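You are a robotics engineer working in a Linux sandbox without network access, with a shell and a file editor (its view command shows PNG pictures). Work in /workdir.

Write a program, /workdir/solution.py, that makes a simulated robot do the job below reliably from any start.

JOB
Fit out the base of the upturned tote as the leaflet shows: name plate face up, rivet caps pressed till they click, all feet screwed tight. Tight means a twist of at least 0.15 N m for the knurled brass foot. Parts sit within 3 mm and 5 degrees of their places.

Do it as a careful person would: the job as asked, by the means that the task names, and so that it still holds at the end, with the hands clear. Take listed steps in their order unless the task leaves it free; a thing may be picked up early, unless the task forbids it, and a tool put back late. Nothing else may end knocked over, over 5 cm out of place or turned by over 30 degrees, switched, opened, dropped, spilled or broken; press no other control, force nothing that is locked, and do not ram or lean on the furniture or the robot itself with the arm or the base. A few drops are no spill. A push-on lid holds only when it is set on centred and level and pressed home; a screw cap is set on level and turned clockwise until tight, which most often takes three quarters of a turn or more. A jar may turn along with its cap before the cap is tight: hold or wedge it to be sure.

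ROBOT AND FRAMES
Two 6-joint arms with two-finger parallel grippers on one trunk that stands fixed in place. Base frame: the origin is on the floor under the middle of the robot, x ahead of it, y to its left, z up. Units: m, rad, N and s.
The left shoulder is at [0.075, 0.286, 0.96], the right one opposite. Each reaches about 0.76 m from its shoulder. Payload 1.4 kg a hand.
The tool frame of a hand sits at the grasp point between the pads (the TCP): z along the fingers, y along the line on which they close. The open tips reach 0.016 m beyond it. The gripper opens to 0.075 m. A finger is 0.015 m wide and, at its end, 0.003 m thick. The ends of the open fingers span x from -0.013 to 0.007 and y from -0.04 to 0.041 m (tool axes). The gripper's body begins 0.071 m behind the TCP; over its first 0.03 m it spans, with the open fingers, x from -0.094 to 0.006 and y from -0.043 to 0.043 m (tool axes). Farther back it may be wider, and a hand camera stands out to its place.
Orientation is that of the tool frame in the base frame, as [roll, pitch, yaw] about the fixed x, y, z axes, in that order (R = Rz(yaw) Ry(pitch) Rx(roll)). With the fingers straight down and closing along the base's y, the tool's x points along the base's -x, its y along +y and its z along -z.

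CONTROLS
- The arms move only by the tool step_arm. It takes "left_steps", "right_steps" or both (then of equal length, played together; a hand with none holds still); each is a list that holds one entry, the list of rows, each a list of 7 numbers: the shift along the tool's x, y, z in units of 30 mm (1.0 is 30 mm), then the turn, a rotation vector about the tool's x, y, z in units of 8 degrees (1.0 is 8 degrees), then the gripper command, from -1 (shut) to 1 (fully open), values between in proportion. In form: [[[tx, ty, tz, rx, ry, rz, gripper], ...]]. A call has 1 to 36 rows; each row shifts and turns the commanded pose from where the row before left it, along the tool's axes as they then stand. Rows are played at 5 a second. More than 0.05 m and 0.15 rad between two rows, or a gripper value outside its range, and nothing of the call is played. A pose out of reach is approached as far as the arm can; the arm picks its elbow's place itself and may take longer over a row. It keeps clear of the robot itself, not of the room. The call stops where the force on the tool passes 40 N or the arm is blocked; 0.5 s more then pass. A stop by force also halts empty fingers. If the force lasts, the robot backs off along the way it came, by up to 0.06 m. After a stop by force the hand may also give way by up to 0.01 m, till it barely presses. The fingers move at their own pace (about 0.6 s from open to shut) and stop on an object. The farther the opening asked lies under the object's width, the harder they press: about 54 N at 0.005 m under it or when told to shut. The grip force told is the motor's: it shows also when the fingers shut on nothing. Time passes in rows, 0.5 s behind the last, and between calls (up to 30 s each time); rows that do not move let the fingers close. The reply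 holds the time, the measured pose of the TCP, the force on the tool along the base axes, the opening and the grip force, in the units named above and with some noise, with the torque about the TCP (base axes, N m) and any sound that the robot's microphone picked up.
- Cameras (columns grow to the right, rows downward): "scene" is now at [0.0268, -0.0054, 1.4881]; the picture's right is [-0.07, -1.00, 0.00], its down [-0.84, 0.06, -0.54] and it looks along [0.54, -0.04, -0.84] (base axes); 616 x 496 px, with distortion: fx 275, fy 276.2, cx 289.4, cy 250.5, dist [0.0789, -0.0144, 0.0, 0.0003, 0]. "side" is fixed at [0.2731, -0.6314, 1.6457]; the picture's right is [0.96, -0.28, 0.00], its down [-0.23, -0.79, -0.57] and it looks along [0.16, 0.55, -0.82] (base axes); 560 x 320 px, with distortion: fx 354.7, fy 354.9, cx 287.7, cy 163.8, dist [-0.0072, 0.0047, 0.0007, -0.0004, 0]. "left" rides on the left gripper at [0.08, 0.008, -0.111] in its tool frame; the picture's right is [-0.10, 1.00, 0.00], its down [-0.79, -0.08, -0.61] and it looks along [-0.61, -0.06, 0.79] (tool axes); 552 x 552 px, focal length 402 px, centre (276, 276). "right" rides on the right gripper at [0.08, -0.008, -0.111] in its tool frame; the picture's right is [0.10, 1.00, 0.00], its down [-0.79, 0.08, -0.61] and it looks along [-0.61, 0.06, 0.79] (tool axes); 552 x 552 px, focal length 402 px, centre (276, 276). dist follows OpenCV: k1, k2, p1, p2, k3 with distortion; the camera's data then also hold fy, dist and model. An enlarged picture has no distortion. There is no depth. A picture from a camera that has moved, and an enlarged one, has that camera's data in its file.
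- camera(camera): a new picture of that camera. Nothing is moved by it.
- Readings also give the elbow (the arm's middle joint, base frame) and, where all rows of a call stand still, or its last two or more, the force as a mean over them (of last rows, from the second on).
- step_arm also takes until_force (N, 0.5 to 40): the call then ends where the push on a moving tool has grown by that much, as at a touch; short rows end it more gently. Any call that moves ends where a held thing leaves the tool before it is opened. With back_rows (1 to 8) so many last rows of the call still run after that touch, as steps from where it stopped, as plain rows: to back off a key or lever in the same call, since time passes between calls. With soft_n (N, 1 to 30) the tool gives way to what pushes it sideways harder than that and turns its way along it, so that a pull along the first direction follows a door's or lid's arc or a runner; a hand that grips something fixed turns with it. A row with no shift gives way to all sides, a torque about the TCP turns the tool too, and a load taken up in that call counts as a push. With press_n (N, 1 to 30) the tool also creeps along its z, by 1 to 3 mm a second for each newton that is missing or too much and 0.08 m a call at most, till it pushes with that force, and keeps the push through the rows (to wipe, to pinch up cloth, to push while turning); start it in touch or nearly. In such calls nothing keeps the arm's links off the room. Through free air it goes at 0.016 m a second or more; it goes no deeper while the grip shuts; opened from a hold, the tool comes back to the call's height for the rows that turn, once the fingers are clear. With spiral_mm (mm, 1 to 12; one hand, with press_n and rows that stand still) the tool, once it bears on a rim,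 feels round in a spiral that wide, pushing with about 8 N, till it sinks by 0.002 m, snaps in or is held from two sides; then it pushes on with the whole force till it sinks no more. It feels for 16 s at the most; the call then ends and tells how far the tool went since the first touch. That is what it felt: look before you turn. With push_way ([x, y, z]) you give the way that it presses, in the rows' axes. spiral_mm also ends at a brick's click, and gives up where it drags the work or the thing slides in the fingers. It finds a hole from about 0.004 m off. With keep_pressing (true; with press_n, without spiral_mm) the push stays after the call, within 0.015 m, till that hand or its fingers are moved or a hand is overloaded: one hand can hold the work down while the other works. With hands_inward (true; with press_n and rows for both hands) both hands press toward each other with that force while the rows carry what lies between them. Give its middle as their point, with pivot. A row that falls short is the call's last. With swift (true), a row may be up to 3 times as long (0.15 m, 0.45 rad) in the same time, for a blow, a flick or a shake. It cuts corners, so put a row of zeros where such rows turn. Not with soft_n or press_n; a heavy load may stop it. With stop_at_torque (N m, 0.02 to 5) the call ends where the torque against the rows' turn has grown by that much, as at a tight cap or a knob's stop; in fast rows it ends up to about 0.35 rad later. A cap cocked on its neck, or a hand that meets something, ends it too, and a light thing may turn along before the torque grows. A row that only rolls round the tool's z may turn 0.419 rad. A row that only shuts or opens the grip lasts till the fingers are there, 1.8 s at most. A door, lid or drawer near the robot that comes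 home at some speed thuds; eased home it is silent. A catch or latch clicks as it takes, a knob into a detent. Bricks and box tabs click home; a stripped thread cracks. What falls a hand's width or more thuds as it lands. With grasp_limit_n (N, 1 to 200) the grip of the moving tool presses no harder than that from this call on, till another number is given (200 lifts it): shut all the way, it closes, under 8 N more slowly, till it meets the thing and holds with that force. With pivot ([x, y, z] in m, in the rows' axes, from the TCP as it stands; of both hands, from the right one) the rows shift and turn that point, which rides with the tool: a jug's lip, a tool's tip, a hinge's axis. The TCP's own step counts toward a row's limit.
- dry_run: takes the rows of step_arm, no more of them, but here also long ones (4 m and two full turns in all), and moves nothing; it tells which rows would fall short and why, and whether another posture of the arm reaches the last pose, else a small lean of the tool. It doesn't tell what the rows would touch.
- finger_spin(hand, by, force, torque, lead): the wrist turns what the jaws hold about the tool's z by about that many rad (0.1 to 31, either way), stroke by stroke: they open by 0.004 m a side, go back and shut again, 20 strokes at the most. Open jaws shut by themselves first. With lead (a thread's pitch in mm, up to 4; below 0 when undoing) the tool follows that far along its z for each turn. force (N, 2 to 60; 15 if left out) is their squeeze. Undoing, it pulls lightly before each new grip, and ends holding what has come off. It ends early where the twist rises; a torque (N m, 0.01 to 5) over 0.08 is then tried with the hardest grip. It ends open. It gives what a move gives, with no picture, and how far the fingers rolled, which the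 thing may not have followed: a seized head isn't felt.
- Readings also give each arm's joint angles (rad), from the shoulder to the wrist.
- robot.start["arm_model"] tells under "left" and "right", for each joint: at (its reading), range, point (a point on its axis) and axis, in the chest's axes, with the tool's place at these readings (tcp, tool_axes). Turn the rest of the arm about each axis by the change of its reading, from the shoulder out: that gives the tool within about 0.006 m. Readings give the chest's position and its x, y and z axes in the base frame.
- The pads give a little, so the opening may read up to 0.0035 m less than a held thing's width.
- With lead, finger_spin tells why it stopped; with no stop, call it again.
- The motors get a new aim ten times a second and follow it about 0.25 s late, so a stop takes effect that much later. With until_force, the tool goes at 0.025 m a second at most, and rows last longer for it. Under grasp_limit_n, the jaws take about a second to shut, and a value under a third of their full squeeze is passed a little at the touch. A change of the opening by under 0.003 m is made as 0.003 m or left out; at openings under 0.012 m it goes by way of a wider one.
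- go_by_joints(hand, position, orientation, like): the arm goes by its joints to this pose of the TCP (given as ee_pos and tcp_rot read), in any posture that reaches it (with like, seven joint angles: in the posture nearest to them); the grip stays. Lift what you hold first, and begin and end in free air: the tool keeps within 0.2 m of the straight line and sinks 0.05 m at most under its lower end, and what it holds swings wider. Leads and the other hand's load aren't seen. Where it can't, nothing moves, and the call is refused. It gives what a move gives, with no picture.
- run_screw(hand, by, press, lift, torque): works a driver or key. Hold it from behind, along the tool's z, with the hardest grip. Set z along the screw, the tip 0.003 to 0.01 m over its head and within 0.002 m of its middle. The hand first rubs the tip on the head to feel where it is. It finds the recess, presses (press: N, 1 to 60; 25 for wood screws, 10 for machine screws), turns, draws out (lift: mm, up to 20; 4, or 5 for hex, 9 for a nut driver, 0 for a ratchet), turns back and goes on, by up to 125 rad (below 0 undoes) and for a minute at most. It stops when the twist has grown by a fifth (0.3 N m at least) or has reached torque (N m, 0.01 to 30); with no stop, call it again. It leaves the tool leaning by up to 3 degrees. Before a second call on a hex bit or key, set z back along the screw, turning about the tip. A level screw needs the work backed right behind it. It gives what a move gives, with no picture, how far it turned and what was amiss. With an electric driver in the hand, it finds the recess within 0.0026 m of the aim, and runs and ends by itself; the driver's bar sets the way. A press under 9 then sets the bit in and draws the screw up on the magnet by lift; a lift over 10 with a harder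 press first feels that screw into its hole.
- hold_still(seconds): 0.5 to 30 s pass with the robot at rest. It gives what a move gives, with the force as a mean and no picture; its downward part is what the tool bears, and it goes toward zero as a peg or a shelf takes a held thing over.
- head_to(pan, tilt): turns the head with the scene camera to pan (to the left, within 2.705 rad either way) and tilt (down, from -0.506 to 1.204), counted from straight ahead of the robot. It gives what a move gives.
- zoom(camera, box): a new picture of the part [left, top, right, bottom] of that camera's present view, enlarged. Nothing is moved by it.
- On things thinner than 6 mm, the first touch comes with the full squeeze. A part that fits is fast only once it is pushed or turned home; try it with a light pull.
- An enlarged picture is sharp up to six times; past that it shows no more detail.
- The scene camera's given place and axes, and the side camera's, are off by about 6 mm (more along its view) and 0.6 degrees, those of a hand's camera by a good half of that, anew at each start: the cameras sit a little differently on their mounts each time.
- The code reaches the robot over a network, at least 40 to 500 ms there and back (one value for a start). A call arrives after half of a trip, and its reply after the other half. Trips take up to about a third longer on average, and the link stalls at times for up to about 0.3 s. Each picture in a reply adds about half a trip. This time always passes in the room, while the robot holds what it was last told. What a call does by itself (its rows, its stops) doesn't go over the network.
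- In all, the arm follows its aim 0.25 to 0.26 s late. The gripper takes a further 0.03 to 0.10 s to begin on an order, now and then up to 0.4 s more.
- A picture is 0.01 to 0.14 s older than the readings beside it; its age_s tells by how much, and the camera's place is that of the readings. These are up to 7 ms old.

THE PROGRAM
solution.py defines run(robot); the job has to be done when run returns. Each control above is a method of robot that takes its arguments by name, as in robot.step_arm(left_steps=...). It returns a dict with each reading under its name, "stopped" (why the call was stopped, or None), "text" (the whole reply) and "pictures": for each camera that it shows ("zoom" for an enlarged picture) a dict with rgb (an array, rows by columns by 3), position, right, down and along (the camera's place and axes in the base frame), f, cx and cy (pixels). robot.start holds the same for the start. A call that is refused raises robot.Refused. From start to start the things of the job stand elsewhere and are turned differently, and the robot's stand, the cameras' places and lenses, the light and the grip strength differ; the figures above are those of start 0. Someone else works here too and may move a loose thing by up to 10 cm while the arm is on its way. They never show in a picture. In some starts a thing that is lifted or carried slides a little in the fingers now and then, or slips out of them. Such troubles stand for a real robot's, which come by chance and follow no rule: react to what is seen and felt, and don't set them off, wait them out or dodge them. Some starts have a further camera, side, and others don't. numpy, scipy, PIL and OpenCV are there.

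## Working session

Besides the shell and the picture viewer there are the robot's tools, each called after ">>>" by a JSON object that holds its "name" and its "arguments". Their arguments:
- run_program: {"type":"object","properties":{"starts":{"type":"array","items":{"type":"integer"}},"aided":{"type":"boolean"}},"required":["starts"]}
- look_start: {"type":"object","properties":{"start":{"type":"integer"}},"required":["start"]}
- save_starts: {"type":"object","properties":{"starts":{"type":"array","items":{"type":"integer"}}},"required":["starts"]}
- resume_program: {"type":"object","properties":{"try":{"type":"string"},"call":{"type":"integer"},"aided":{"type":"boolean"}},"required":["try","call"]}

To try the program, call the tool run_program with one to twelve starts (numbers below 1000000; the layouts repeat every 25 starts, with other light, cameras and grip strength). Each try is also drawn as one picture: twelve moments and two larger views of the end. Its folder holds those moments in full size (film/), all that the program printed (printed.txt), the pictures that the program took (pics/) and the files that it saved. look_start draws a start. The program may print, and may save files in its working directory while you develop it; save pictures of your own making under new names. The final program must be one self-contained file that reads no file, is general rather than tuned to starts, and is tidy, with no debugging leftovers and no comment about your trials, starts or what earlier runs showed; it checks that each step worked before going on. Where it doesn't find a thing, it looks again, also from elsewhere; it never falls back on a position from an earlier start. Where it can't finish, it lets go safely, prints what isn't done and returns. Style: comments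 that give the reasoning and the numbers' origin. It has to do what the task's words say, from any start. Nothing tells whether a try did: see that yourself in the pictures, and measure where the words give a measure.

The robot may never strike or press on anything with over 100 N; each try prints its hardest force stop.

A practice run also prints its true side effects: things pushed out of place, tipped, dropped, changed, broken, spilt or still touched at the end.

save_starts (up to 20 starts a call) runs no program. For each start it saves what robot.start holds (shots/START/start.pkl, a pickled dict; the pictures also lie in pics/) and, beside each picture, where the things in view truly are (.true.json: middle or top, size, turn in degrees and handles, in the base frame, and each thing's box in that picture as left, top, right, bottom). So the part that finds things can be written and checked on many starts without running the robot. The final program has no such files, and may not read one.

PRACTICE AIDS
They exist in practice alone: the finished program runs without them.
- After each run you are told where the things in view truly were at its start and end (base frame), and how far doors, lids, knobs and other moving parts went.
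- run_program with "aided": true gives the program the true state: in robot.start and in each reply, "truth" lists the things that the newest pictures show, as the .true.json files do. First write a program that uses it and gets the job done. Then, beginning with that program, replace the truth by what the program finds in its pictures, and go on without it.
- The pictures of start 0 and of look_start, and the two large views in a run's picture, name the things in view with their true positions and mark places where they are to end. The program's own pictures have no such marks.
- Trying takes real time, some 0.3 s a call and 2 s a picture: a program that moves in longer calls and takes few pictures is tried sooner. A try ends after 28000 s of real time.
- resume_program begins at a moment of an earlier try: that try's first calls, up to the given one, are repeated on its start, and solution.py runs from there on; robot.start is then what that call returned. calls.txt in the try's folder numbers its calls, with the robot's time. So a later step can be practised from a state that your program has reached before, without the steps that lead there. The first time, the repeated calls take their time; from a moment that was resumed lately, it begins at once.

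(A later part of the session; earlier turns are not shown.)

```bash
cd /workdir && cat src/j_work.py src/k_job.py
```

```text
# ---------------------------------------------------------------------------------------------------------------
# The handwork
# ---------------------------------------------------------------------------------------------------------------
HOLD_N = 40
TWIST_N = 38                            # the pads slip on a foot's rim at about 0.011 m times this, which spares the thread
TIGHT_NM = 0.22                         # half as much again as is asked, on top of the joints' friction


def pin_tips(kind):
    return (POST if kind in (PLATE, CAP) else STUD).height


def bell(x, sigma):
    return np.exp(-0.5 * (x / sigma) ** 2) / (sigma * np.sqrt(2 * np.pi))


class Sighting:
    """How the camera may misjudge a held part's holes against their pins, as weighted samples. It sees them about 1 mm too
    near, give or take 1.2 mm and at times much more, and 0.5 mm off across its line of sight. Places are in the tote's
    axes: sideways from the pins, and over the leather."""

    def __init__(self, kind, rest, S, sight):
        draw, n, holes = np.random.default_rng(0), 5000, np.array(kind.holes or [np.zeros(3)])
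        self.errors = (0.0012 * draw.standard_t(3, (n, 1, 1)) - 0.001) * sight + 0.0005 * draw.normal(size=(n, 1, 3))
        self.errors = self.errors + 0.006 * np.abs(holes[:, :1]) * draw.normal(size=(n, len(holes), 2)) @ S[:3, 1:3].T
        self.weights = np.full(n, 1 / n)
        self.tips, self.rest = pin_tips(kind), min(rest, pin_tips(kind) - 0.003)

    def finds(self, places):
        """For each sample and hole, the chance that the pin's tip finds it: it does from 1.4 mm off."""
        return 0.95 / (1 + (np.linalg.norm(places[..., :2] - self.errors[..., :2], axis=-1) / 0.0014) ** 4)

    def best(self):
        """The places that are likeliest to be over the pins, and the height at which the part seems to meet their tips."""
        places = self.errors[np.random.default_rng(0).choice(len(self.weights), 150, p=self.weights), :, :2]
        return (places[np.argmax(self.finds(places[:, None]).prod(2) @ self.weights)],
                self.tips + self.weights @ self.errors[..., 2].mean(1))

    def learn(self, landed, ended):
        """Takes in where the holes met the pins' tips and where they ended up. Returns the chance that all are on: then
        they have slid to the pins and sunk. Otherwise they have stayed where they landed, one at least at the tips' height."""
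        found, true = self.finds(landed), ended - self.errors
        top, span = true[..., 2].max(1), self.tips - self.rest
        sunk = np.interp(top, (self.rest - 0.0012, self.rest, self.tips - 0.001), (0, 2 / span, 0))
        on = found.prod(1) * sunk * bell(np.linalg.norm(true[..., :2], axis=-1).mean(1), 0.0005) * bell(0, 0.0005)
        slid = np.linalg.norm((ended - landed)[:, :2], axis=1).mean()
        off = ((1 - found.prod(1)) * np.where(true[..., 2] < self.tips - 0.003, found, 1).prod(1)
               * bell(top - self.tips, 0.0005) * np.mean([bell(slid, s) * bell(0, s) for s in (0.0006, 0.0015)]))
        odd = 0.01 / 0.006 ** 3         # one dab in a hundred ends anywhere within some millimetres
        chance = self.weights @ on / (self.weights @ (on + off + odd))
        self.weights = self.weights * (on + off + odd) / (self.weights @ (on + off + odd))
        return chance


class Work(Survey):
    def spot(self, arm, part):
        """Looks at a loose part from the hand that hovers over it. If it is not there, it is forgotten."""
        kind = part.kind
        score, seen = self.bench.recognise(kind, self.look_at(arm, kind, part.T, 0.018), part.T @ frame(p=kind.height / 2 * UP))
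        self.note("spot", kind.name, round(score, 2), seen.middle - part.middle, round(np.degrees(seen.tilt)))
        if score < 0.5:
            self.bench.loose.remove(part)
            raise Trouble(f"the {kind.name} is not where it was")
        part.T, part.covariance = seen.T, seen.covariance

    def pick(self, arm, part, grip):
        """Takes a part, unless it turns out to lie so that the grip has to be chosen anew."""
        kind, axis = part.kind, part.T[:3, 2]
        self.jaws(arm, opening(kind))
        self.reach_for(arm, shifted(grip(part.T), HOVER * UP))
        self.spot(arm, part)
        if norm(part.T[:3, 2] - axis) > 0.15 or np.isinf(strain(arm, grip(part.T), opening(kind) - 0.003, self.obstacles(arm, part))):
            return
        self.grasp(arm, part, grip, (HOVER / 2, 0.0))

    def grasp(self, arm, part, grip, heights):
        """Comes down on a part, with a look from each of the heights, and lifts it."""
        kind = part.kind
        for height in heights:
            self.settle(arm, shifted(grip(part.T), height * UP), 0.002, 0.002)
            part.loosen(0.0003, 0.0003)
            part.refine(self.look_at(arm, kind, part.T, 0.008), 0.003)
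        self.settle(arm, grip(part.T), 0.001, 0.001)
        self.jaws(arm, 0.0, grasp_limit_n=HOLD_N)
        self.bench.loose.remove(part)
        self.H = squared(kind, inv(arm.tool) @ part.T)
        part.loosen(0.0004, 0.0003, 0.015, 0.0 if kind.round else 0.015)
        self.held, self.taken_from, part.T = part, part.T, self.H
        self.rise(arm)
        self.see_held(arm)

    def release(self, arm):
        self.ease_off(arm)
        part, self.held = self.held, None
        part.T = arm.tool @ self.H
        self.jaws(arm, opening(part.kind))
        return part

    def put_down(self, arm, S):
        """Sets the held part down at S, and looks how it has come to lie. On its side it would roll away, so there it is
        kept between the fingers, looked at with the hand upright, and taken again from as far toward its top as can be."""
        kind = self.held.kind
        self.reach_for(arm, shifted(S @ inv(self.H), HOVER * UP))
        P, _ = on_floor(kind, shifted(S @ inv(self.H), -0.0005 * UP), min(BOARD_Z, lowest(kind, S)))
        self.settle(arm, shifted(P, 0.003 * UP), 0.002)
        self.bear(arm, [(P, 0), (P, 1)], self.H[:3, 3])
        part = self.release(arm)
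        self.bench.loose.append(part)
        if abs(S[2, 2]) < 0.65:
            self.call("hold_still", seconds=1.0)
            self.swing_round(arm, part, lambda P: abs(P[2, 0]))
            self.spot(arm, part)
            grip = abs(part.T[2, 2]) < 0.65 and self.swing_round(arm, part, lambda P: abs(lean_in_hand(inv(P) @ part.T)))
            if grip:
                return self.grasp(arm, part, grip, (0.002,))
        self.rise(arm)
        self.spot(arm, part)

    def swing_round(self, arm, part, cost):
        """Swings the open hand round a part that lies on its side between the fingers, to the grip whose tool pose costs
        least. Returns that grip, or None if there is no room."""
        kind, now, boxes = part.kind, arm.tool, self.obstacles(arm, part)
        facing = np.arctan2(-now[0, 1], now[1, 1])
        yaw = facing + wrap(np.arctan2(part.T[1, 2], part.T[0, 2]) - facing, np.pi)
        poses = [round_grip(kind, part.T, attitude(yaw, lean)) for lean in LEANS]
        _, best = cheapest([(3 * cost(P), (P,)) for P in poses], lambda P: strain(arm, P, opening(kind), boxes))
        if best is None:
            return None
        self.go(arm, [now] + [shifted(round_grip(kind, part.T, P[:3, :3]), 0.002 * UP) for P in line(now, best[0], turn=0.08)])
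        return functools.partial(round_grip, kind, R=best[0][:3, :3])

    def holes(self, arm, S):
        """Where the held part's holes are on the tote: sideways from their places at S, and over the leather."""
        holes = self.held.kind.holes or [np.zeros(3)]
        return apply(inv(self.bench.tote.T) @ arm.tool @ self.H, holes) - apply(S, holes) * (1, 1, 0)

    def pose_for(self, S, aims, height):
        """The tool's pose that puts the held part's holes at aims from their places at S, at that height."""
        turn = 0.0 if len(aims) == 1 else (aims[0] - aims[1]) @ S[:2, 1] / (2 * self.held.kind.holes[0][0])
        return self.bench.tote.T @ frame(rot_z(turn) @ S[:3, :3], (*(S[:2, 3] + aims.mean(0)), height)) @ inv(self.H)

    def set_on(self, arm, S):
        """Lets the held part down on its pins toward S, its pose on the tote. The camera's error is as large as the holes'
        play, so the part is dabbed down, each time at the likeliest place left. The arm is so soft that a miss costs only
        two newtons, and the height at which it stops tells of the camera's error."""
        kind = self.held.kind
        self.reach_for(arm, shifted(self.bench.tote.T @ S @ inv(self.H), HOVER * UP))
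        view = self.see_tote(arm)
        self.see_held(arm, view)
        # A cap stands 2 mm proud till it is pressed, and fingertips that reach under a part meet the leather before it does.
        rest = S[2, 3] + max(0.002 * (kind is CAP), on_floor(kind, S @ inv(self.H), -0.001)[1])
        sighting = Sighting(kind, rest, S, self.bench.tote.T[:3, :3].T @ unit(apply(arm.tool, self.H[:3, 3]) - view.T[:3, 3]))
        for _ in range(14):
            aims, level = sighting.best()
            for _ in range(2):
                self.settle(arm, self.pose_for(S, aims, level + 0.005), 0.0007, 0.002, apply(self.H, kind.holes or [np.zeros(3)]))
                self.see_held(arm, self.see_tote(arm))
                over = self.holes(arm, S)
                if np.linalg.norm(over[:, :2] - aims, axis=1).max() < 0.0012:
                    break
            self.note("aim", aims, "over", over)
            self.rise(arm, level - 0.001 - over[:, 2].mean(), 0.002)
            landed = self.holes(arm, S)
            self.rise(arm, -0.007, 0.002)
            self.see_held(arm, self.see_tote(arm))
            chance = sighting.learn(landed, self.holes(arm, S))
            self.note("dab", landed, self.holes(arm, S), round(chance, 2))
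            if chance > 0.92:
                return self.sink(arm, S)
            self.rise(arm, 0.013)
        raise Trouble(f"the {kind.name} does not go on")

    def sink(self, arm, S):
        """Bears lightly on the part, which is on its pins, till it sinks no more."""
        for _ in range(4):
            holes = self.holes(arm, S)
            P = self.pose_for(S, holes[:, :2], max(holes[:, 2].mean() - 0.002, S[2, 3]))
            self.bear(arm, [(P, 4)] * 2, self.H[:3, 3])
            self.note("sink", self.holes(arm, S))
            if holes[:, 2].mean() - self.holes(arm, S)[:, 2].mean() < 0.0005:
                return

    def see_seated(self, arm, kind, at):
        """The pose on the tote of a part that should be on its pins near the pose at, or None if it is not. The pins
        fix its place, so that the slanting view tells its height, to 2 mm. Only a slab can lie on their tips."""
        view = self.see_tote(arm)
        part = Thing(kind, self.bench.tote.T @ at, 0.0005, 0.003, 0.03, 0.0 if kind.round else 0.005)
        found = part.refine(view, 0.004) and present(kind, view, part.T)
        if kind.round and not found:
            view = self.look_at(arm, kind, part.T, 0.008)
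            found = part.refine(view, 0.004) and present(kind, view, part.T)
        seen = inv(self.bench.tote.T) @ part.T
        self.note("seated", kind.name, found, seen[:3, 3], round(np.degrees(np.arccos(min(1, seen[2, 2]))), 1))
        on_pins = apply(seen, kind.holes or [np.zeros(3)])[:, 2].max() < pin_tips(kind) * (1.0 if kind.round else 0.55)
        return seen if found and on_pins and norm((seen - at)[:2, 3]) < 0.0025 else None

    def stance(self, pose, width, lean=0.0):
        """The arm and attitude that serve best for the tool's pose(attitude), leaning about as much as is asked."""
        boxes = {arm: self.obstacles(arm) for arm in self.arms.values()}
        _, best = cheapest([(lean_cost(other - lean) + 0.3 * (arm is not self.working), (arm, attitude(yaw, other)))
                            for yaw in YAWS for other in LEANS for arm in boxes],
                           lambda arm, R: strain(arm, pose(R), width, boxes[arm]))
        if best is None:
            raise Trouble("a place on the tote is out of reach")
        return best

    def press(self, at):
        """Bears with the shut fingertips on the cap at a pose on the tote, harder and harder till it is heard to snap.
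        It takes up to 25 N, and the robot stops by itself at 40 N."""
        def pose(R):
            return shifted(slab_grip(CAP, R, 0.0, -CAP.height), (self.bench.tote.T @ at)[:3, 3])

        arm, R = self.stance(lambda R: shifted(pose(R), 0.001 * UP), 0.0)
        self.jaws(arm, opening(CAP))
        self.reach_for(arm, shifted(pose(R), HOVER * UP))
        self.see_tote(arm)
        self.jaws(arm, 0.0)
        P = pose(R)
        self.settle(arm, shifted(P, 0.004 * UP))
        point = apply(inv(P) @ self.bench.tote.T @ at, CAP.height * UP)
        self.bear(arm, [(shifted(P, 0.002 * UP), 0), (P, 0), (P, 3)], point)
        for force in (12, 19, 26, 33):
            stopped = self.bear(arm, [(P, force - 3), (P, force), (P, force)], point)
            self.note("press", force, arm.force[2], (inv(P) @ arm.tool)[:3, 3], self.snapped, stopped)
            if stopped or self.snapped:
                break
        self.rise(arm)
        self.jaws(arm, opening(CAP))

    def swing(self, at, goal):
        """Lifts one end of the tote just off the board by the stud at a pose on it, and carries that stud to the point
        goal. The tote is too heavy to slide or to lift whole; an end takes about 15 N. The force is built up from what
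        is missing to a point that runs a little ahead, at about the arm's own stiffness, so that nothing jumps."""
        def pose(R):
            return round_grip(STUD, self.bench.tote.T @ at, R)

        arm, R = self.stance(pose, opening(STUD), rad(20))      # leaning leaves the wrist room to give
        self.jaws(arm, opening(STUD))
        self.reach_for(arm, shifted(pose(R), HOVER * UP))
        way = goal - (self.bench.tote.T @ at)[:3, 3]
        self.see_tote(arm)
        self.settle(arm, pose(R))
        self.jaws(arm, 0.0, grasp_limit_n=50)
        if not self.gripping(arm, STUD):
            raise Trouble("the stud is not in the hand")
        start, stood, point, pull = arm.tool, self.bench.tote.T, FINGERTIPS[0], 8 * UP
        for _ in range(35):
            gone = apply(arm.tool, point) - apply(start, point)
            left = (way - gone) * (1, 1, 0)
            self.bench.tote.T = shifted(stood, gone * (0.6, 0.6, 0))        # roughly, till it is looked at again
            self.note("swing", gone, pull / 1000, arm.force / 1000)
            if norm(left) < 0.003 or norm(pull[:2]) > 13 or pull[2] > 23:
                break
            step = left * min(1.0, 0.004 / norm(left)) * (gone[2] > 0.002 or pull[2] > 15)
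            lag = step if norm(pull[:2]) == 0 else ahead - gone * (1, 1, 0)
            ahead = gone * (1, 1, 0) + step
            pull = pull + 250 * lag + 300 * (0.005 - gone[2]) * UP
            if self.bear(arm, [(shifted(start, ahead + 0.003 * UP), 0)], point, pull):
< truncated lines 261-276 >
...st, last]).round())
        yaws = np.linspace(first, last, round((first - last) / rad(10)) + 1)

        def poses(at):
            return [round_grip(FOOT, frame(p=(bench.tote.T @ at)[:3, 3]), attitude(yaw, lean)) for yaw in yaws]

        self.jaws(arm, opening(FOOT))
        self.reach_for(arm, shifted(poses(at)[0], HOVER * UP))
        seat, turned, stops = at, 0.0, 0
        while turned < 8 * 2 * np.pi and stops < 7:
            at = self.see_seated(arm, FOOT, frame(p=(*seat[:2, 3], at[2, 3])))
            if at is None:
                raise Trouble("the foot is not on its stud")
            # The thread takes four turns and 4 mm. The oftener the foot has stood fast, the less its height is doubted.
            if stops >= 2 and (turned > 3.5 * 2 * np.pi or at[2, 3] < RUNNER.height + 0.0005 * (stops + 1)):
                return self.rise(arm)
            path = poses(at)
            self.settle(arm, path[0], 0.001, 0.0012)
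            self.jaws(arm, 0.0, grasp_limit_n=TWIST_N)
            point, before = apply(inv(path[0]) @ bench.tote.T, at[:3, 3]), arm.tool
            force = 4 if turned < 2 * np.pi else 2      # to start the thread; later it would only make slipping pads sink
            self.bear(arm, [(path[0], force)], point)
            stopped = self.bear(arm, [(P, force) for P in path[1:]], point, stop_at_torque=TIGHT_NM)
            turn = -rotvec(arm.tool[:3, :3] @ before[:3, :3].T)[2]
            self.note("turn", round(turned / 2 / np.pi, 2), round(np.degrees(turn)), stopped, arm.torque, arm.force / 1000, arm.width, arm.squeeze)
            turned += max(turn, 0.3)
            stops = stops + 1 if stopped and (stops == 0 or turn < 0.6) else 0
            self.ease_off(arm)
            self.jaws(arm, opening(FOOT))
            self.go(arm, [arm.tool] + path[:max(1, round(turn / rad(10)))][::-1])
        raise Trouble("the foot does not come tight")

    def note(self, *words):
        pass


# ---------------------------------------------------------------------------------------------------------------
# The job
# ---------------------------------------------------------------------------------------------------------------
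ALL_FITTED = [(kind, seat) for kind, seats in STEPS.items() for seat in seats]
TOTE_SHIFT = 0.037                      # with its scatter, this keeps the tote within the 5 cm that it may be out of place


class Job(Work):
    def __init__(self, robot):
        super().__init__(robot)
        self.home = None                # where the tote stood at first
        self.roomy = False              # whether all that is left to do is known to be within reach

    def reach(self, p):
        return min(norm((p - arm.base)[:2]) for arm in self.arms.values())

    def hardest_first(self, seats):
        return sorted(seats, key=lambda seat: -self.reach((self.bench.tote.T @ seat)[:3, 3]))

    def plan(self, part, seat=None):
        seat = self.hardest_first(STEPS[part.kind])[-1] if seat is None else seat
        return Plan({arm: self.obstacles(arm, part) for arm in self.arms.values()}, self.bench, part, seat)

    def close_to_tote(self):
        return [part for part in self.bench.loose
                if part.kind.round and (np.abs(apply(inv(self.bench.tote.T), part.middle)[:2]) < TOTE_HALF + 0.16).all()]

    def take_costs(self, part, totes):
        """The cost of the best grip on a part, for each of some lists of boxes that the tote may fill."""
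        best, width = np.full(len(totes), np.inf), opening(part.kind)
        boxes = {arm: self.obstacles(arm, part, tote=False) for arm in self.arms.values()}
        for (own, grip), arm in itertools.product(sorted(grips(part.kind, part.T), key=lambda entry: entry[0]), boxes):
            cost = own + strain(arm, grip(part.T), width, boxes[arm]) if own < best.max() else np.inf
            if cost < best.max():
                q = arm.solve(grip(part.T))
                tight, roomy = (arm_hull(arm, q, width, caution=caution) for caution in (0.09, 0.2))
                best = np.array([old if old <= cost or gap(tight, tote) < 0 else min(old, cost + 0.4 * (gap(roomy, tote) < 0))
                                 for old, tote in zip(best, totes)])
        return best

    def place_for_tote(self):
        """Where the tote should stand for its studs and the parts round it to be within reach. A part can be taken
        in its turn, or be set aside before or after the tote is moved."""
        bench = self.bench
        places = [bench.tote.T] + [shifted(self.home, TOTE_SHIFT * rot_z(way)[:, 0]) @ frame(rot_z(turn))
                                   for way in rad([90, 135, 180, 225, 270]) for turn in rad([0, -15, 15])]
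        fixed = bench.fixtures() + [box_round(part.kind, part.T) for part in bench.loose if not part.kind.round]
        rim = np.array([(x, y, BOARD_Z - TOTE_Z) for x in np.linspace(-1, 1, 15) * PLINTH_HALF[0]
                        for y in np.linspace(-1, 1, 9) * PLINTH_HALF[1]])
        places = places[:1] + [T for T in places[1:] if bench.inside_board(T[:3, 3]) > 0.07
                               and gap(np.c_[apply(T, rim), np.full(len(rim), 0.012)], fixed) > 0]
        # Strokes get short from 0.55 m on, and there are none beyond 0.61 m.
        costs = np.array([sum((max(0.0, self.reach(p) - 0.55) / 0.025) ** 2 for p in apply(T, STUDS))
                          + (T is not places[0]) * (3 + 3 * abs(heading(inv(places[0]) @ T))) for T in places])
        totes = [bench.tote_boxes(T, fitted) for fitted in (bench.fitted, ALL_FITTED) for T in places]
        for part in self.close_to_tote():
            early, late = self.take_costs(part, totes).reshape(2, -1)
            costs += np.minimum(2 * np.minimum(late, np.minimum(early, early[0]) + 0.4), 20)
        self.note("places", costs.round(1).tolist())
        return places[int(costs.argmin())]

    def set_aside(self, goal):
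        """Moves the parts to free spots that would be harder to take once the tote stands at goal with all fitted."""
        bench = self.bench
        for part in self.close_to_tote():
            for _ in range(3):
                now, later = self.take_costs(part, [bench.tote_boxes(bench.tote.T, bench.fitted), bench.tote_boxes(goal, ALL_FITTED)])
                plan = self.plan(part)
                way = plan.taking(part.T, plan.resting)[1] if later > now + 0.4 else None
                self.note("aside", part.kind.name, part.T[:3, 3], round(now, 2), round(later, 2), bool(way))
                if way is None:
                    break
                self.pick(way[0], part, way[1])
                if self.held:
                    self.lay_off()
                    break

    def lay_off(self):
        for _ in range(4):
            _, S = self.plan(self.held).resting(self.working, self.H)
            self.put_down(self.working, self.taken_from if S is None else S)
            if not self.held:
                return
        raise Trouble(f"the {self.held.kind.name} does not come to stand")

    def walk_tote(self, goal):
        """Brings each end of the tote to its place in turn. The other end stays or is dragged behind."""
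        bench = self.bench
        ends = [vec(way * PLINTH_HALF[0], 0, 0) for way in (1, -1)]
        for _ in range(4):
            T = bench.tote.T
            misses = apply(goal, ends) - apply(T, ends)
            self.note("walk", misses)
            studs = [at for kind, at in bench.landmarks() if kind is STUD and norm(misses[int(at[0, 3] < 0)]) > 0.008]
            if not studs:
                return
            # The leading end, and there the leading stud: lifting by that one balances the pull, which would tip the tote.
            at = max(studs, key=lambda at: (T[:3, :3] @ (at[:3, 3] * (1, 3, 0)) + 3 * misses[int(at[0, 3] < 0)]) @ misses[int(at[0, 3] < 0)])
            lifted, resting = ends[::1 if at[0, 3] > 0 else -1]
            along = (apply(goal, lifted) - apply(T, resting)) * lifted[0]
            after = flat(*apply(goal, lifted), np.arctan2(along[1], along[0])) @ frame(p=-lifted)
            at = shifted(at, RUNNER.height * UP * any(kind is RUNNER for kind, _ in bench.fitted))
            self.swing(at, (after @ at)[:3, 3])
            self.find_tote(self.overview())

    def make_room(self):
        self.home = self.bench.tote.T if self.home is None else self.home
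        goal = self.place_for_tote()
        self.note("room", (goal - self.bench.tote.T)[:2, 3], round(np.degrees(heading(inv(self.bench.tote.T) @ goal))))
        self.bench.reserved = self.bench.tote_boxes(goal, [])
        self.set_aside(goal)
        if norm((goal - self.bench.tote.T)[:2, 3]) > 0.01:
            self.walk_tote(goal)
            self.set_aside(self.bench.tote.T)
        self.roomy = True

    def choose(self, kind, seat):
        """The arm, the loose part and the grip that serve a seat best."""
        plans = [self.plan(part, seat) for part in self.bench.loose if part.kind is kind]
        ways = [(*plan.taking(plan.part.T, plan.seating), plan.part) for plan in plans]
        if all(way[0] > Plan.DETOUR + 1 for way in ways):
            ways += [(*plan.taking(plan.part.T, plan.going_on), plan.part) for plan in plans]
        cost, way, part = min(ways, key=lambda way: way[0], default=(np.inf, None, None))
        if way is None:
            self.roomy = False
            raise Trouble(f"no {kind.name} is within reach")
        self.note("choose", kind.name, part.T[:3, 3], way[0].hand, round(cost, 2), round(np.degrees(lean_in_hand(inv(way[1](part.T)) @ part.T))))
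        return way[0], part, way[1]

    def bring(self, kind, seat):
        """Gets a part onto the pins of a seat."""
        for _ in range(12):
            if not self.held:
                self.pick(*self.choose(kind, seat))
                continue
            arm = self.working
            cost, (to_seat, S) = self.plan(self.held, seat).going_on(arm, self.H)
            self.note("going on", round(cost, 2), to_seat, round(np.degrees(lean_in_hand(self.H))))
            if S is None:
                raise Trouble(f"the {kind.name} cannot be brought on as it is held")
            if not to_seat:
                self.put_down(arm, S)
                continue
            self.set_on(arm, S)
            self.release(arm)
            self.bench.fitted.append((kind, seat))
            self.bench.unfinished = True
            return self.rise(arm)
        raise Trouble(f"no {kind.name} gets to its seat")

    def finish(self, kind, seat):
        """Checks that a part is on the pins of its seat, and presses or screws it home."""
        bench = self.bench
        for presses in range(4):
            at = self.see_seated(self.working, kind, seat)
            if at is None:
                raise Trouble(f"the {kind.name} is not on its pins")
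            # A cap stands 2 mm proud before it snaps. One that has borne the full force twice may have done so unheard.
            if kind is not CAP or self.snapped or presses >= 2 and at[2, 3] < seat[2, 3] + 0.001:
                break
            self.press(shifted(seat, 0.0015 * UP))
        else:
            raise Trouble("the cap does not snap")
        if kind is FOOT:
            self.screw(bench.fitted[-1][1])
            bench.fitted[-1] = kind, frame(p=(*seat[:2, 3], RUNNER.height))
        bench.unfinished = False

    def get_clear(self):
        """Leaves the working hand empty and over the work."""
        arm = self.working
        self.ease_off(arm)
        if not self.held or not self.gripping(arm, self.held.kind):
            self.held = None
            self.jaws(arm, min(JAW_OPEN, arm.width + 2 * CLEAR * (arm.squeeze > 5)))
        if gap(arm_hull(arm, arm.q, arm.width), self.obstacles(arm)) < 0.015:
            self.rise(arm)
        if self.held:
            self.lay_off()

    def check_tote(self):
        """If someone has moved the tote, that is where it belongs from now on."""
        before = self.bench.tote.T
        self.find_tote(self.overview())
        if self.home is not None and norm((self.bench.tote.T - before)[:2, 3]) > 0.025:
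            self.home, self.roomy = self.bench.tote.T @ inv(before) @ self.home, False

    def check_seat(self, kind, seat):
        """Looks whether a part sits on the pins of a seat, as it may after a slip."""
        bench = self.bench
        if not bench.unfinished:
            bench.fitted.append((kind, seat))
            bench.unfinished = True
        arm, _ = self.go_to_view(self.merits(kind, bench.tote.T @ seat)[0])
        if arm is None or self.see_seated(arm, kind, seat) is None:
            bench.fitted.pop()
            bench.unfinished = False

    def fit(self, kind, seat):
        """Fits one part. After a trouble the hand is cleared and everything is looked at anew. Returns whether it is done."""
        bench, self.snapped = self.bench, False
        for attempt in range(12):
            try:
                if attempt:
                    self.get_clear()
                    self.check_tote()
                    if bench.unfinished or kind in bench.missing():
                        self.check_seat(kind, seat)
                if bench.missing():
                    self.roomy = False
                    self.search()
                if not bench.unfinished:
                    if not self.roomy:
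                        self.make_room()
                    self.bring(kind, seat)
                self.finish(kind, seat)
                return True
            except (Trouble, self.robot.Refused) as trouble:
                print(f"Fitting a {kind.name}: {trouble}.")
                if self.aim:
                    self.aim[0].setbacks.append(self.aim[1])
                self.aim = None
        return False

    def do(self):
        """The leaflet's steps in their order. Each part rests on those before it, so the first failure ends the job."""
        try:
            self.find_bench()
            for arm in self.arms.values():
                self.calibrate(arm)
            for kind, seats in STEPS.items():
                for seat in self.hardest_first(seats):
                    if not self.fit(kind, seat):
                        raise Trouble(f"a {kind.name} could not be fitted")
        except (Trouble, self.robot.Refused) as trouble:
            print(f"Giving up: {trouble}.")
        for step in [self.get_clear] + [functools.partial(self.park, arm) for arm in self.arms.values()]:
            try:
                step()
            except (Trouble, self.robot.Refused) as trouble:
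                print(f"Clearing the hands: {trouble}.")
        done = [kind for kind, _ in self.bench.fitted[:len(self.bench.fitted) - self.bench.unfinished]]
        undone = [f"{len(seats) - done.count(kind)} x {kind.name}" for kind, seats in STEPS.items() if done.count(kind) < len(seats)]
        print("Not fitted: " + ", ".join(undone) + "." if undone else "All parts are fitted.")


def run(robot):
    Job(robot).do()
```

```bash
cd /workdir && cat src/a_geom.py src/b_dims.py src/c_view.py
```

```text
import functools
import itertools

import cv2
import numpy as np
from scipy.optimize import least_squares
from scipy.spatial.transform import Rotation

HANDS = ("left", "right")
UP = np.array([0.0, 0.0, 1.0])
rad = np.radians


def vec(*values):
    return np.array(values, float)


def norm(v):
    return float(np.linalg.norm(v))


def unit(v):
    return np.asarray(v, float) / np.linalg.norm(v)


def rot(rotvec):
    return cv2.Rodrigues(np.asarray(rotvec, float))[0]


def rot_z(angle):
    return rot([0.0, 0.0, angle])


def rotvec(R):
    return Rotation.from_matrix(R).as_rotvec()


def frame(R=None, p=(0.0, 0.0, 0.0)):
    T = np.eye(4)
    if R is not None:
        T[:3, :3] = R
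    T[:3, 3] = p
    return T


def flat(x, y, z, yaw):
    """A level frame."""
    return frame(rot_z(yaw), (x, y, z))


def inv(T):
    return frame(T[:3, :3].T, -T[:3, :3].T @ T[:3, 3])


def apply(T, points):
    return np.asarray(points, float) @ T[:3, :3].T + T[:3, 3]


def nudge(x):
    """The small motion of a 6-vector: shift, then rotation vector."""
    return frame(rot(x[3:6]), x[:3])


def unnudge(T):
    return np.r_[T[:3, 3], rotvec(T[:3, :3])]


def shifted(T, by):
    return frame(T[:3, :3], T[:3, 3] + by)


def heading(T):
    return float(np.arctan2(T[1, 0], T[0, 0]))


def wrap(angle, period=2 * np.pi):
    return (angle + period / 2) % period - period / 2


# ---------------------------------------------------------------------------------------------------------------
# Sizes of the bench, the kit and the hand (m), measured in enlarged pictures. Where things stand is always looked up.
# ---------------------------------------------------------------------------------------------------------------
TABLE_Z = 0.740
BOARD_Z = 0.749
REST_Z = 0.757                      # top of the slats on which the plate and the runners wait
PLINTH_Z = 0.761                    # top of the wooden plate under the tote
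HANDLES_Z = 0.780
TOTE_Z = 0.8745                     # leather face of the tote; the tote's frame lies in its middle, x along its length
BOARD_HALF = vec(0.370, 0.150)
MAT_HALF = vec(0.368, 0.1458)       # the blue mat on the board
TOTE_HALF = vec(0.120, 0.060)
PLINTH_HALF = vec(0.135, 0.078)
HANDLES_HALF = vec(0.052, 0.079)
STITCH_HALF = vec(0.1142, 0.0545)   # the white seam round the leather face
STUDS = [vec(x, y, 0.0) for x in (0.086, -0.086) for y in (0.037, -0.037)]
POSTS = [vec(x, 0.0, 0.0) for x in (0.031, -0.031)]
# In the board's frame (x along it to the robot's right): the four slats, and the room behind it that the leaflet takes.
FIXTURES = ([(0.245 + x, 0.075, (0.005, 0.025), REST_Z) for x in (-0.02, 0.02)]
            + [(-0.255 + x, 0.045, (0.005, 0.068), REST_Z) for x in (-0.059, 0.059)] + [(0, 0.45, (0.6, 0.2), 1.03)])

JAW_OPEN = 0.075
TIP_Z = 0.016                       # the fingers end this far beyond the TCP
TIP_CORNER = vec(0.007, 0.0016, 0.0135)  # corner of a fingertip nearest to the camera; y counts from the pad's face
DOWN = np.diag([-1.0, 1.0, -1.0])   # fingers down, camera on the robot's side


# ---------------------------------------------------------------------------------------------------------------
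# Pictures
# ---------------------------------------------------------------------------------------------------------------
class View:
    """One picture, its camera, and colour maps that shadows hardly change.

    blue   = log(B/R): about -0.8 on leather, -0.5 on wood, 0 on grey things, +0.25 on the mat.
    yellow = log(G/R) - 0.42 blue: near 0 on all of those and 0.1 to 0.25 on brass.
    """

    def __init__(self, picture):
        self.rgb = np.asarray(picture["rgb"])
        axes = np.array([picture["right"], picture["down"], picture["along"]], float).T
        self.told = frame(Rotation.from_matrix(axes).as_matrix(), picture["position"])
        self.T = self.told              # replaced by the calibrated pose where there is one
        self.f = float(picture["f"])
        self.focal = vec(self.f, picture.get("fy", self.f))
        self.centre = vec(picture["cx"], picture["cy"]) - 0.5
        self.dist = np.array(picture.get("dist", np.zeros(5)), float)
        smooth = np.log(cv2.GaussianBlur(self.rgb.astype(np.float32) + 4, (0, 0), 0.7))
        self.light = smooth.mean(2)
        self.blue = smooth[..., 2] - smooth[..., 0]
        self.yellow = smooth[..., 1] - smooth[..., 0] - 0.42 * self.blue
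        self.hidden = np.zeros(self.light.shape, np.uint8)

    def balance(self, cast):
        """Takes out the camera's colour cast."""
        self.blue, self.yellow = self.blue - np.float32(cast[0]), self.yellow - np.float32(cast[1])

    def pixels(self, X):
        """Pixels of points in the camera's frame."""
        n = X[..., :2] / np.maximum(X[..., 2:], 1e-3)
        if self.dist.any():
            k1, k2, _, _, k3 = self.dist
            r2 = np.minimum((n ** 2).sum(-1, keepdims=True), 3.0)
            n = n * (1 + r2 * (k1 + r2 * (k2 + r2 * k3)))
        return n * self.focal + self.centre

    def project(self, points):
        return self.pixels(apply(inv(self.T), points))

    def rays(self, uv):
        """Directions through pixels, in the camera's frame, scaled to z = 1."""
        n = (np.asarray(uv, float) - self.centre) / self.focal
        if self.dist.any():
            n = cv2.undistortPoints(n.reshape(-1, 1, 2), np.eye(3), self.dist).reshape(n.shape)
        return np.concatenate([n, np.ones_like(n[..., :1])], -1)

    def on_level(self, uv, z):
        """Where the rays through pixels meet the height z."""
        d = self.rays(uv) @ self.T[:3, :3].T
        return self.T[:3, 3] + d * (z - self.T[2, 3]) / np.minimum(d[..., 2:], -1e-3)

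    def sample(self, image, uv):
        """Values of a map at a grid of pixels; NaN outside the picture."""
        uv = uv.astype(np.float32)
        return cv2.remap(image, uv[..., 0], uv[..., 1], cv2.INTER_LINEAR,
                         borderMode=cv2.BORDER_CONSTANT, borderValue=(np.nan,) * 4)


class Rectangle:
    """A level rectangle of known size and height whose sides can be followed in a picture."""

    def __init__(self, half, z, pitch, response):
        self.z, self.pitch, self.response = z, pitch, response
        # Middle, direction, outward normal and half length of each side.
        self.sides = ([(vec(0, s * half[1], 0), vec(1, 0, 0), vec(0, s, 0), half[0]) for s in (1, -1)]
                      + [(vec(s * half[0], 0, 0), vec(0, 1, 0), vec(s, 0, 0), half[1]) for s in (1, -1)])
        self.points = np.array([(side, *(middle + t * along)) for side, (middle, along, _, length) in enumerate(self.sides)
                                for t in np.arange(-length, length, 6 * pitch)])

    def marks(self, view, C, reach, slant):
        """Points on the sides as rows (side, x/z, y/z). C is the rectangle's supposed pose in the camera. The strip
        round each side is laid flat and searched for the best straight line within reach (m) and slant (rad)."""
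        marks = []
        step = self.pitch * (0.2 if reach < 0.006 else 0.5)
        for side, (middle, along, out, half) in enumerate(self.sides):
            t = np.arange(-half + 0.004, half - 0.004, self.pitch)
            width = reach + half * slant + 6 * self.pitch
            d = np.arange(-width, width, step)
            X = apply(C, middle + t[:, None, None] * along + d[None, :, None] * out)
            uv = np.where(X[..., 2:] > 0.03, view.pixels(X), -9)
            shown = view.sample(1 - view.hidden.astype(np.float32), uv) > 0.99
            maps = [cv2.blur(np.nan_to_num(view.sample(image, uv)), (1, 5)) for image in (view.blue, view.yellow, view.light)]
            margin = round(4 * self.pitch / step)
            shown = cv2.erode(shown.astype(np.uint8), np.ones((5, 2 * margin + 1)), borderValue=0) > 0
            response = np.where(shown, self.response(*maps, lambda image, by: np.roll(image, -round(by / step), 1)), 0)
            best = (1.2, None, None)    # about ten rows of a clear line
            for s in np.arange(-slant, slant + 1e-9, step / half):
                shear = np.float32([[1, s * self.pitch / step, s * t[0] / step], [0, 1, 0]])
                score = cv2.warpAffine(np.minimum(response, 0.25).astype(np.float32), shear, response.shape[::-1],
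                                       flags=cv2.INTER_LINEAR | cv2.WARP_INVERSE_MAP).sum(0) * (np.abs(d) <= reach)
                if score.max() > best[0]:
                    best = (score.max(), s, d[score.argmax()])
            if best[1] is None:
                continue
            near = np.abs(d[None] - best[2] - best[1] * t[:, None]) < 2 * self.pitch
            weight = response ** 2 * near * (shown | ~near).all(1, keepdims=True)
            for i in range(0, len(t), 6):
                w = weight[i:i + 6]
                if (w.max(1) > 0.04 ** 2).sum() >= 4:
                    X = apply(C, middle + (along * (w.sum(1) @ t[i:i + 6]) + out * (w.sum(0) @ d)) / w.sum())
                    marks.append((side, X[0] / X[2], X[1] / X[2]))
        return np.array(marks).reshape(-1, 3)

    def errors(self, marks, C, f):
        """Pixel distances of the marks from the sides, if the rectangle lies at C."""
        lines = np.array([np.cross(apply(C, middle), C[:3, :3] @ along) for middle, along, _, _ in self.sides])
        lines = (lines / np.linalg.norm(lines[:, :2], axis=1)[:, None])[marks[:, 0].astype(int)]
        return ((lines[:, :2] * marks[:, 1:]).sum(1) + lines[:, 2]) * f

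    def information(self, marks, C, f):
        """The information matrix of the pose C, for a small motion in the camera's axes. A mark is good to 0.2 px, but
        a whole view to no better than 0.3 mm and 0.1 degrees, which is what the calibration leaves unexplained."""
        errors = self.errors(marks, C, f)
        J = np.array([self.errors(marks, nudge(d * 1e-6) @ C, f) - errors for d in np.eye(6)]).T / 1e-6 / 0.2
        return np.linalg.inv(np.linalg.inv(J.T @ J + np.eye(6)) + np.diag(np.r_[[0.0003] * 3, rad([0.1] * 3)] ** 2))

    def fit(self, view, C, reach=0.008):
        """The pose in the camera, its information matrix and the number of sides seen; or None."""
        doubt = np.r_[[reach / 2] * 3, [reach * 2] * 3]
        x = np.zeros(6)
        for window in [reach] * (reach > 0.012) + [min(reach, 0.008), 0.002]:
            marks = self.marks(view, nudge(x) @ C, window, window / self.sides[0][3] * 0.8)
            if len(marks) < 8:
                return None
            x = least_squares(lambda x: np.r_[self.errors(marks, nudge(x) @ C, view.f) / 0.2, x / doubt], x,
                              x_scale=doubt, loss="soft_l1", f_scale=2, max_nfev=30).x
        C = nudge(x) @ C
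        marks = marks[np.abs(self.errors(marks, C, view.f)) < 0.6]
        seen = np.bincount(marks[:, 0].astype(int), minlength=4) >= 4
        marks = marks[seen[marks[:, 0].astype(int)]]
        return (C, self.information(marks, C, view.f), int(seen.sum())) if seen.any() else None


def seam_response(blue, yellow, light, beyond):
    """A pale ridge with the same leather on both flanks."""
    flanks = np.array([beyond(blue, by) for by in (0.0024, -0.0024, 0.0036, -0.0036)])
    leather = (flanks.max(0) < -0.35) & (np.ptp(flanks, axis=0) < 0.17) & (np.abs(yellow) < 0.13)
    return np.maximum(blue - flanks.max(0) - 0.03, 0) * leather


def mat_response(blue, yellow, light, beyond):
    """A step from the blue mat to wood, which is lighter than the runners and less yellow than brass."""
    inner, outer = ([beyond(image, by) for image in (blue, yellow, light)] for by in (-0.005, 0.005))
    mat_to_wood = (inner[0] > -0.1) & (inner[0] - outer[0] > 0.3) & (outer[2] > inner[2] - 0.1) & (outer[1] - inner[1] < 0.09)
    return np.maximum(beyond(blue, -0.001) - beyond(blue, 0.001) - 0.03, 0) * mat_to_wood


SEAM = Rectangle(STITCH_HALF, TOTE_Z, 0.001, seam_response)
MAT = Rectangle(MAT_HALF, BOARD_Z, 0.002, mat_response)


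def aim_at_mat(view, C):
    """The turn of the camera, within 8 degrees, that best lays the mat's sides (at C) on steps from blue to wood."""
    inner, outer = (apply(C, [p + by * MAT.sides[int(side)][2] for side, *p in MAT.points]) for by in (-0.012, 0.012))
    blue = cv2.GaussianBlur(np.clip(view.blue, -0.3, 0.1), (0, 0), view.f / 150) + np.where(view.hidden, np.nan, 0).astype(np.float32)
    turns = rad(np.array(list(itertools.product(np.arange(-8, 8.1, 0.7), np.arange(-8, 8.1, 0.7), np.arange(-7, 7.1, 1.4)))))
    R = Rotation.from_rotvec(turns).as_matrix().transpose(0, 2, 1)
    score = np.nansum(view.sample(blue, view.pixels(inner @ R)) - view.sample(blue, view.pixels(outer @ R)), 1)
    return frame(rot(turns[np.argmax(score - 60 * (turns ** 2).sum(1))]))


def fingertips(view, M, width):
    """Rays to the corners of both fingertips, or None unless both stand dark against plain wood or leather."""
    rays = []
    for side in (-1, 1):
        u, v = view.pixels(apply(M, TIP_CORNER * (1, side, 1) + (0, side * width / 2, 0))).round().astype(int)
        patch = view.rgb[v - 28:v + 36, u - 30:u + 30, 0].astype(np.float32)
        patch = cv2.resize(cv2.GaussianBlur(patch, (0, 0), 0.5), None, fx=8, fy=8, interpolation=cv2.INTER_CUBIC)
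        finger, ground = np.percentile(patch, (4, 60))
        dark = cv2.morphologyEx((patch < (finger + ground) / 2).astype(np.uint8), cv2.MORPH_OPEN, np.ones((9, 9)))
        _, labels = cv2.connectedComponents(dark)
        if ground < 1.7 * finger or not labels[-1].any():
            return None
        rows, columns = np.nonzero(labels == np.bincount(labels[-1][labels[-1] > 0]).argmax())
        top, middle = rows.min(), int(columns[rows < rows.min() + 16].mean())
        if top < 56 or not 56 < middle < patch.shape[1] - 56 or top > len(patch) - 56 or (rows < top + 24).sum() > 1400:
            return None
        beyond = patch[top - 56:top - 20, middle - 56:middle + 56]
        if beyond.min() < 0.75 * beyond.max() or view.blue[v - 28 + (top - 36) // 8, u - 30 + middle // 8] > -0.25:
            return None
        # The edge lies halfway between the brightness of the finger and that of the ground just beyond it.
        window = patch[top - 32:top + 48, middle - 48:middle + 48]
        rows, columns = np.nonzero(window < (np.median(beyond) + np.percentile(window, 5)) / 2)
        tip = vec(middle - 48 + columns[rows < rows.min() + 16].mean() + 0.5, top - 32 + rows.min()) / 8 - 0.5
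        rays.append(view.rays(tip + (u - 30, v - 28)))
    return np.array(rays)


def patches(view, image, z, half, pitch):
    """Yields (contrast, pose) of the level rectangles at the height z that stand out most in a map, best first. The
    contrast is taken against the most similar of the four neighbouring strips, so that corners and bands count little."""
    middle, reach = vec(0.45, -0.07, z), 0.62
    grid = middle + np.stack(np.meshgrid(*[np.arange(-reach, reach, pitch)] * 2, [0.0]), -1)[:, :, 0]
    uv = np.where(apply(inv(view.T), grid)[..., 2:] > 0.03, view.project(grid), -9)
    level = np.nan_to_num(view.sample(np.where(view.hidden, 0, image).astype(np.float32), uv))
    (a, b), rim = np.round(half / pitch).astype(int), int(np.ceil((0.003 + 0.1 * half[1]) / pitch))
    best, yaws = np.full(level.shape, -np.inf), np.zeros(level.shape)
    for yaw in np.arange(-180, 0, 2) if a > b else [0]:
        turn = cv2.getRotationMatrix2D((reach / pitch,) * 2, float(yaw), 1)
        turned = cv2.warpAffine(level, turn, level.shape)
        sides, ends = cv2.blur(turned, (2 * a + 1, 2 * rim + 1)), cv2.blur(turned, (2 * rim + 1, 2 * b + 1))
        around = np.max([np.roll(strips, way * (n + rim + 2), axis) for way in (-1, 1)
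                         for strips, n, axis in ((sides, b, 0), (ends, a, 1))], 0)
        contrast = cv2.warpAffine(cv2.blur(turned, (2 * a + 1, 2 * b + 1)) - around, turn, level.shape, flags=cv2.WARP_INVERSE_MAP)
        yaws, best = np.where(contrast > best, rad(yaw), yaws), np.maximum(contrast, best)
    best[(np.abs(grid - middle)[..., :2] > (0.35, 0.6 - half[0])).any(-1)] = -np.inf
    while True:
        at = np.unravel_index(best.argmax(), best.shape)
        T = flat(*grid[at], yaws[at])
        yield best[at], T
        best[(np.abs(apply(inv(T), grid)[..., :2]) < 1.5 * half + 0.004).all(-1)] = -np.inf
```

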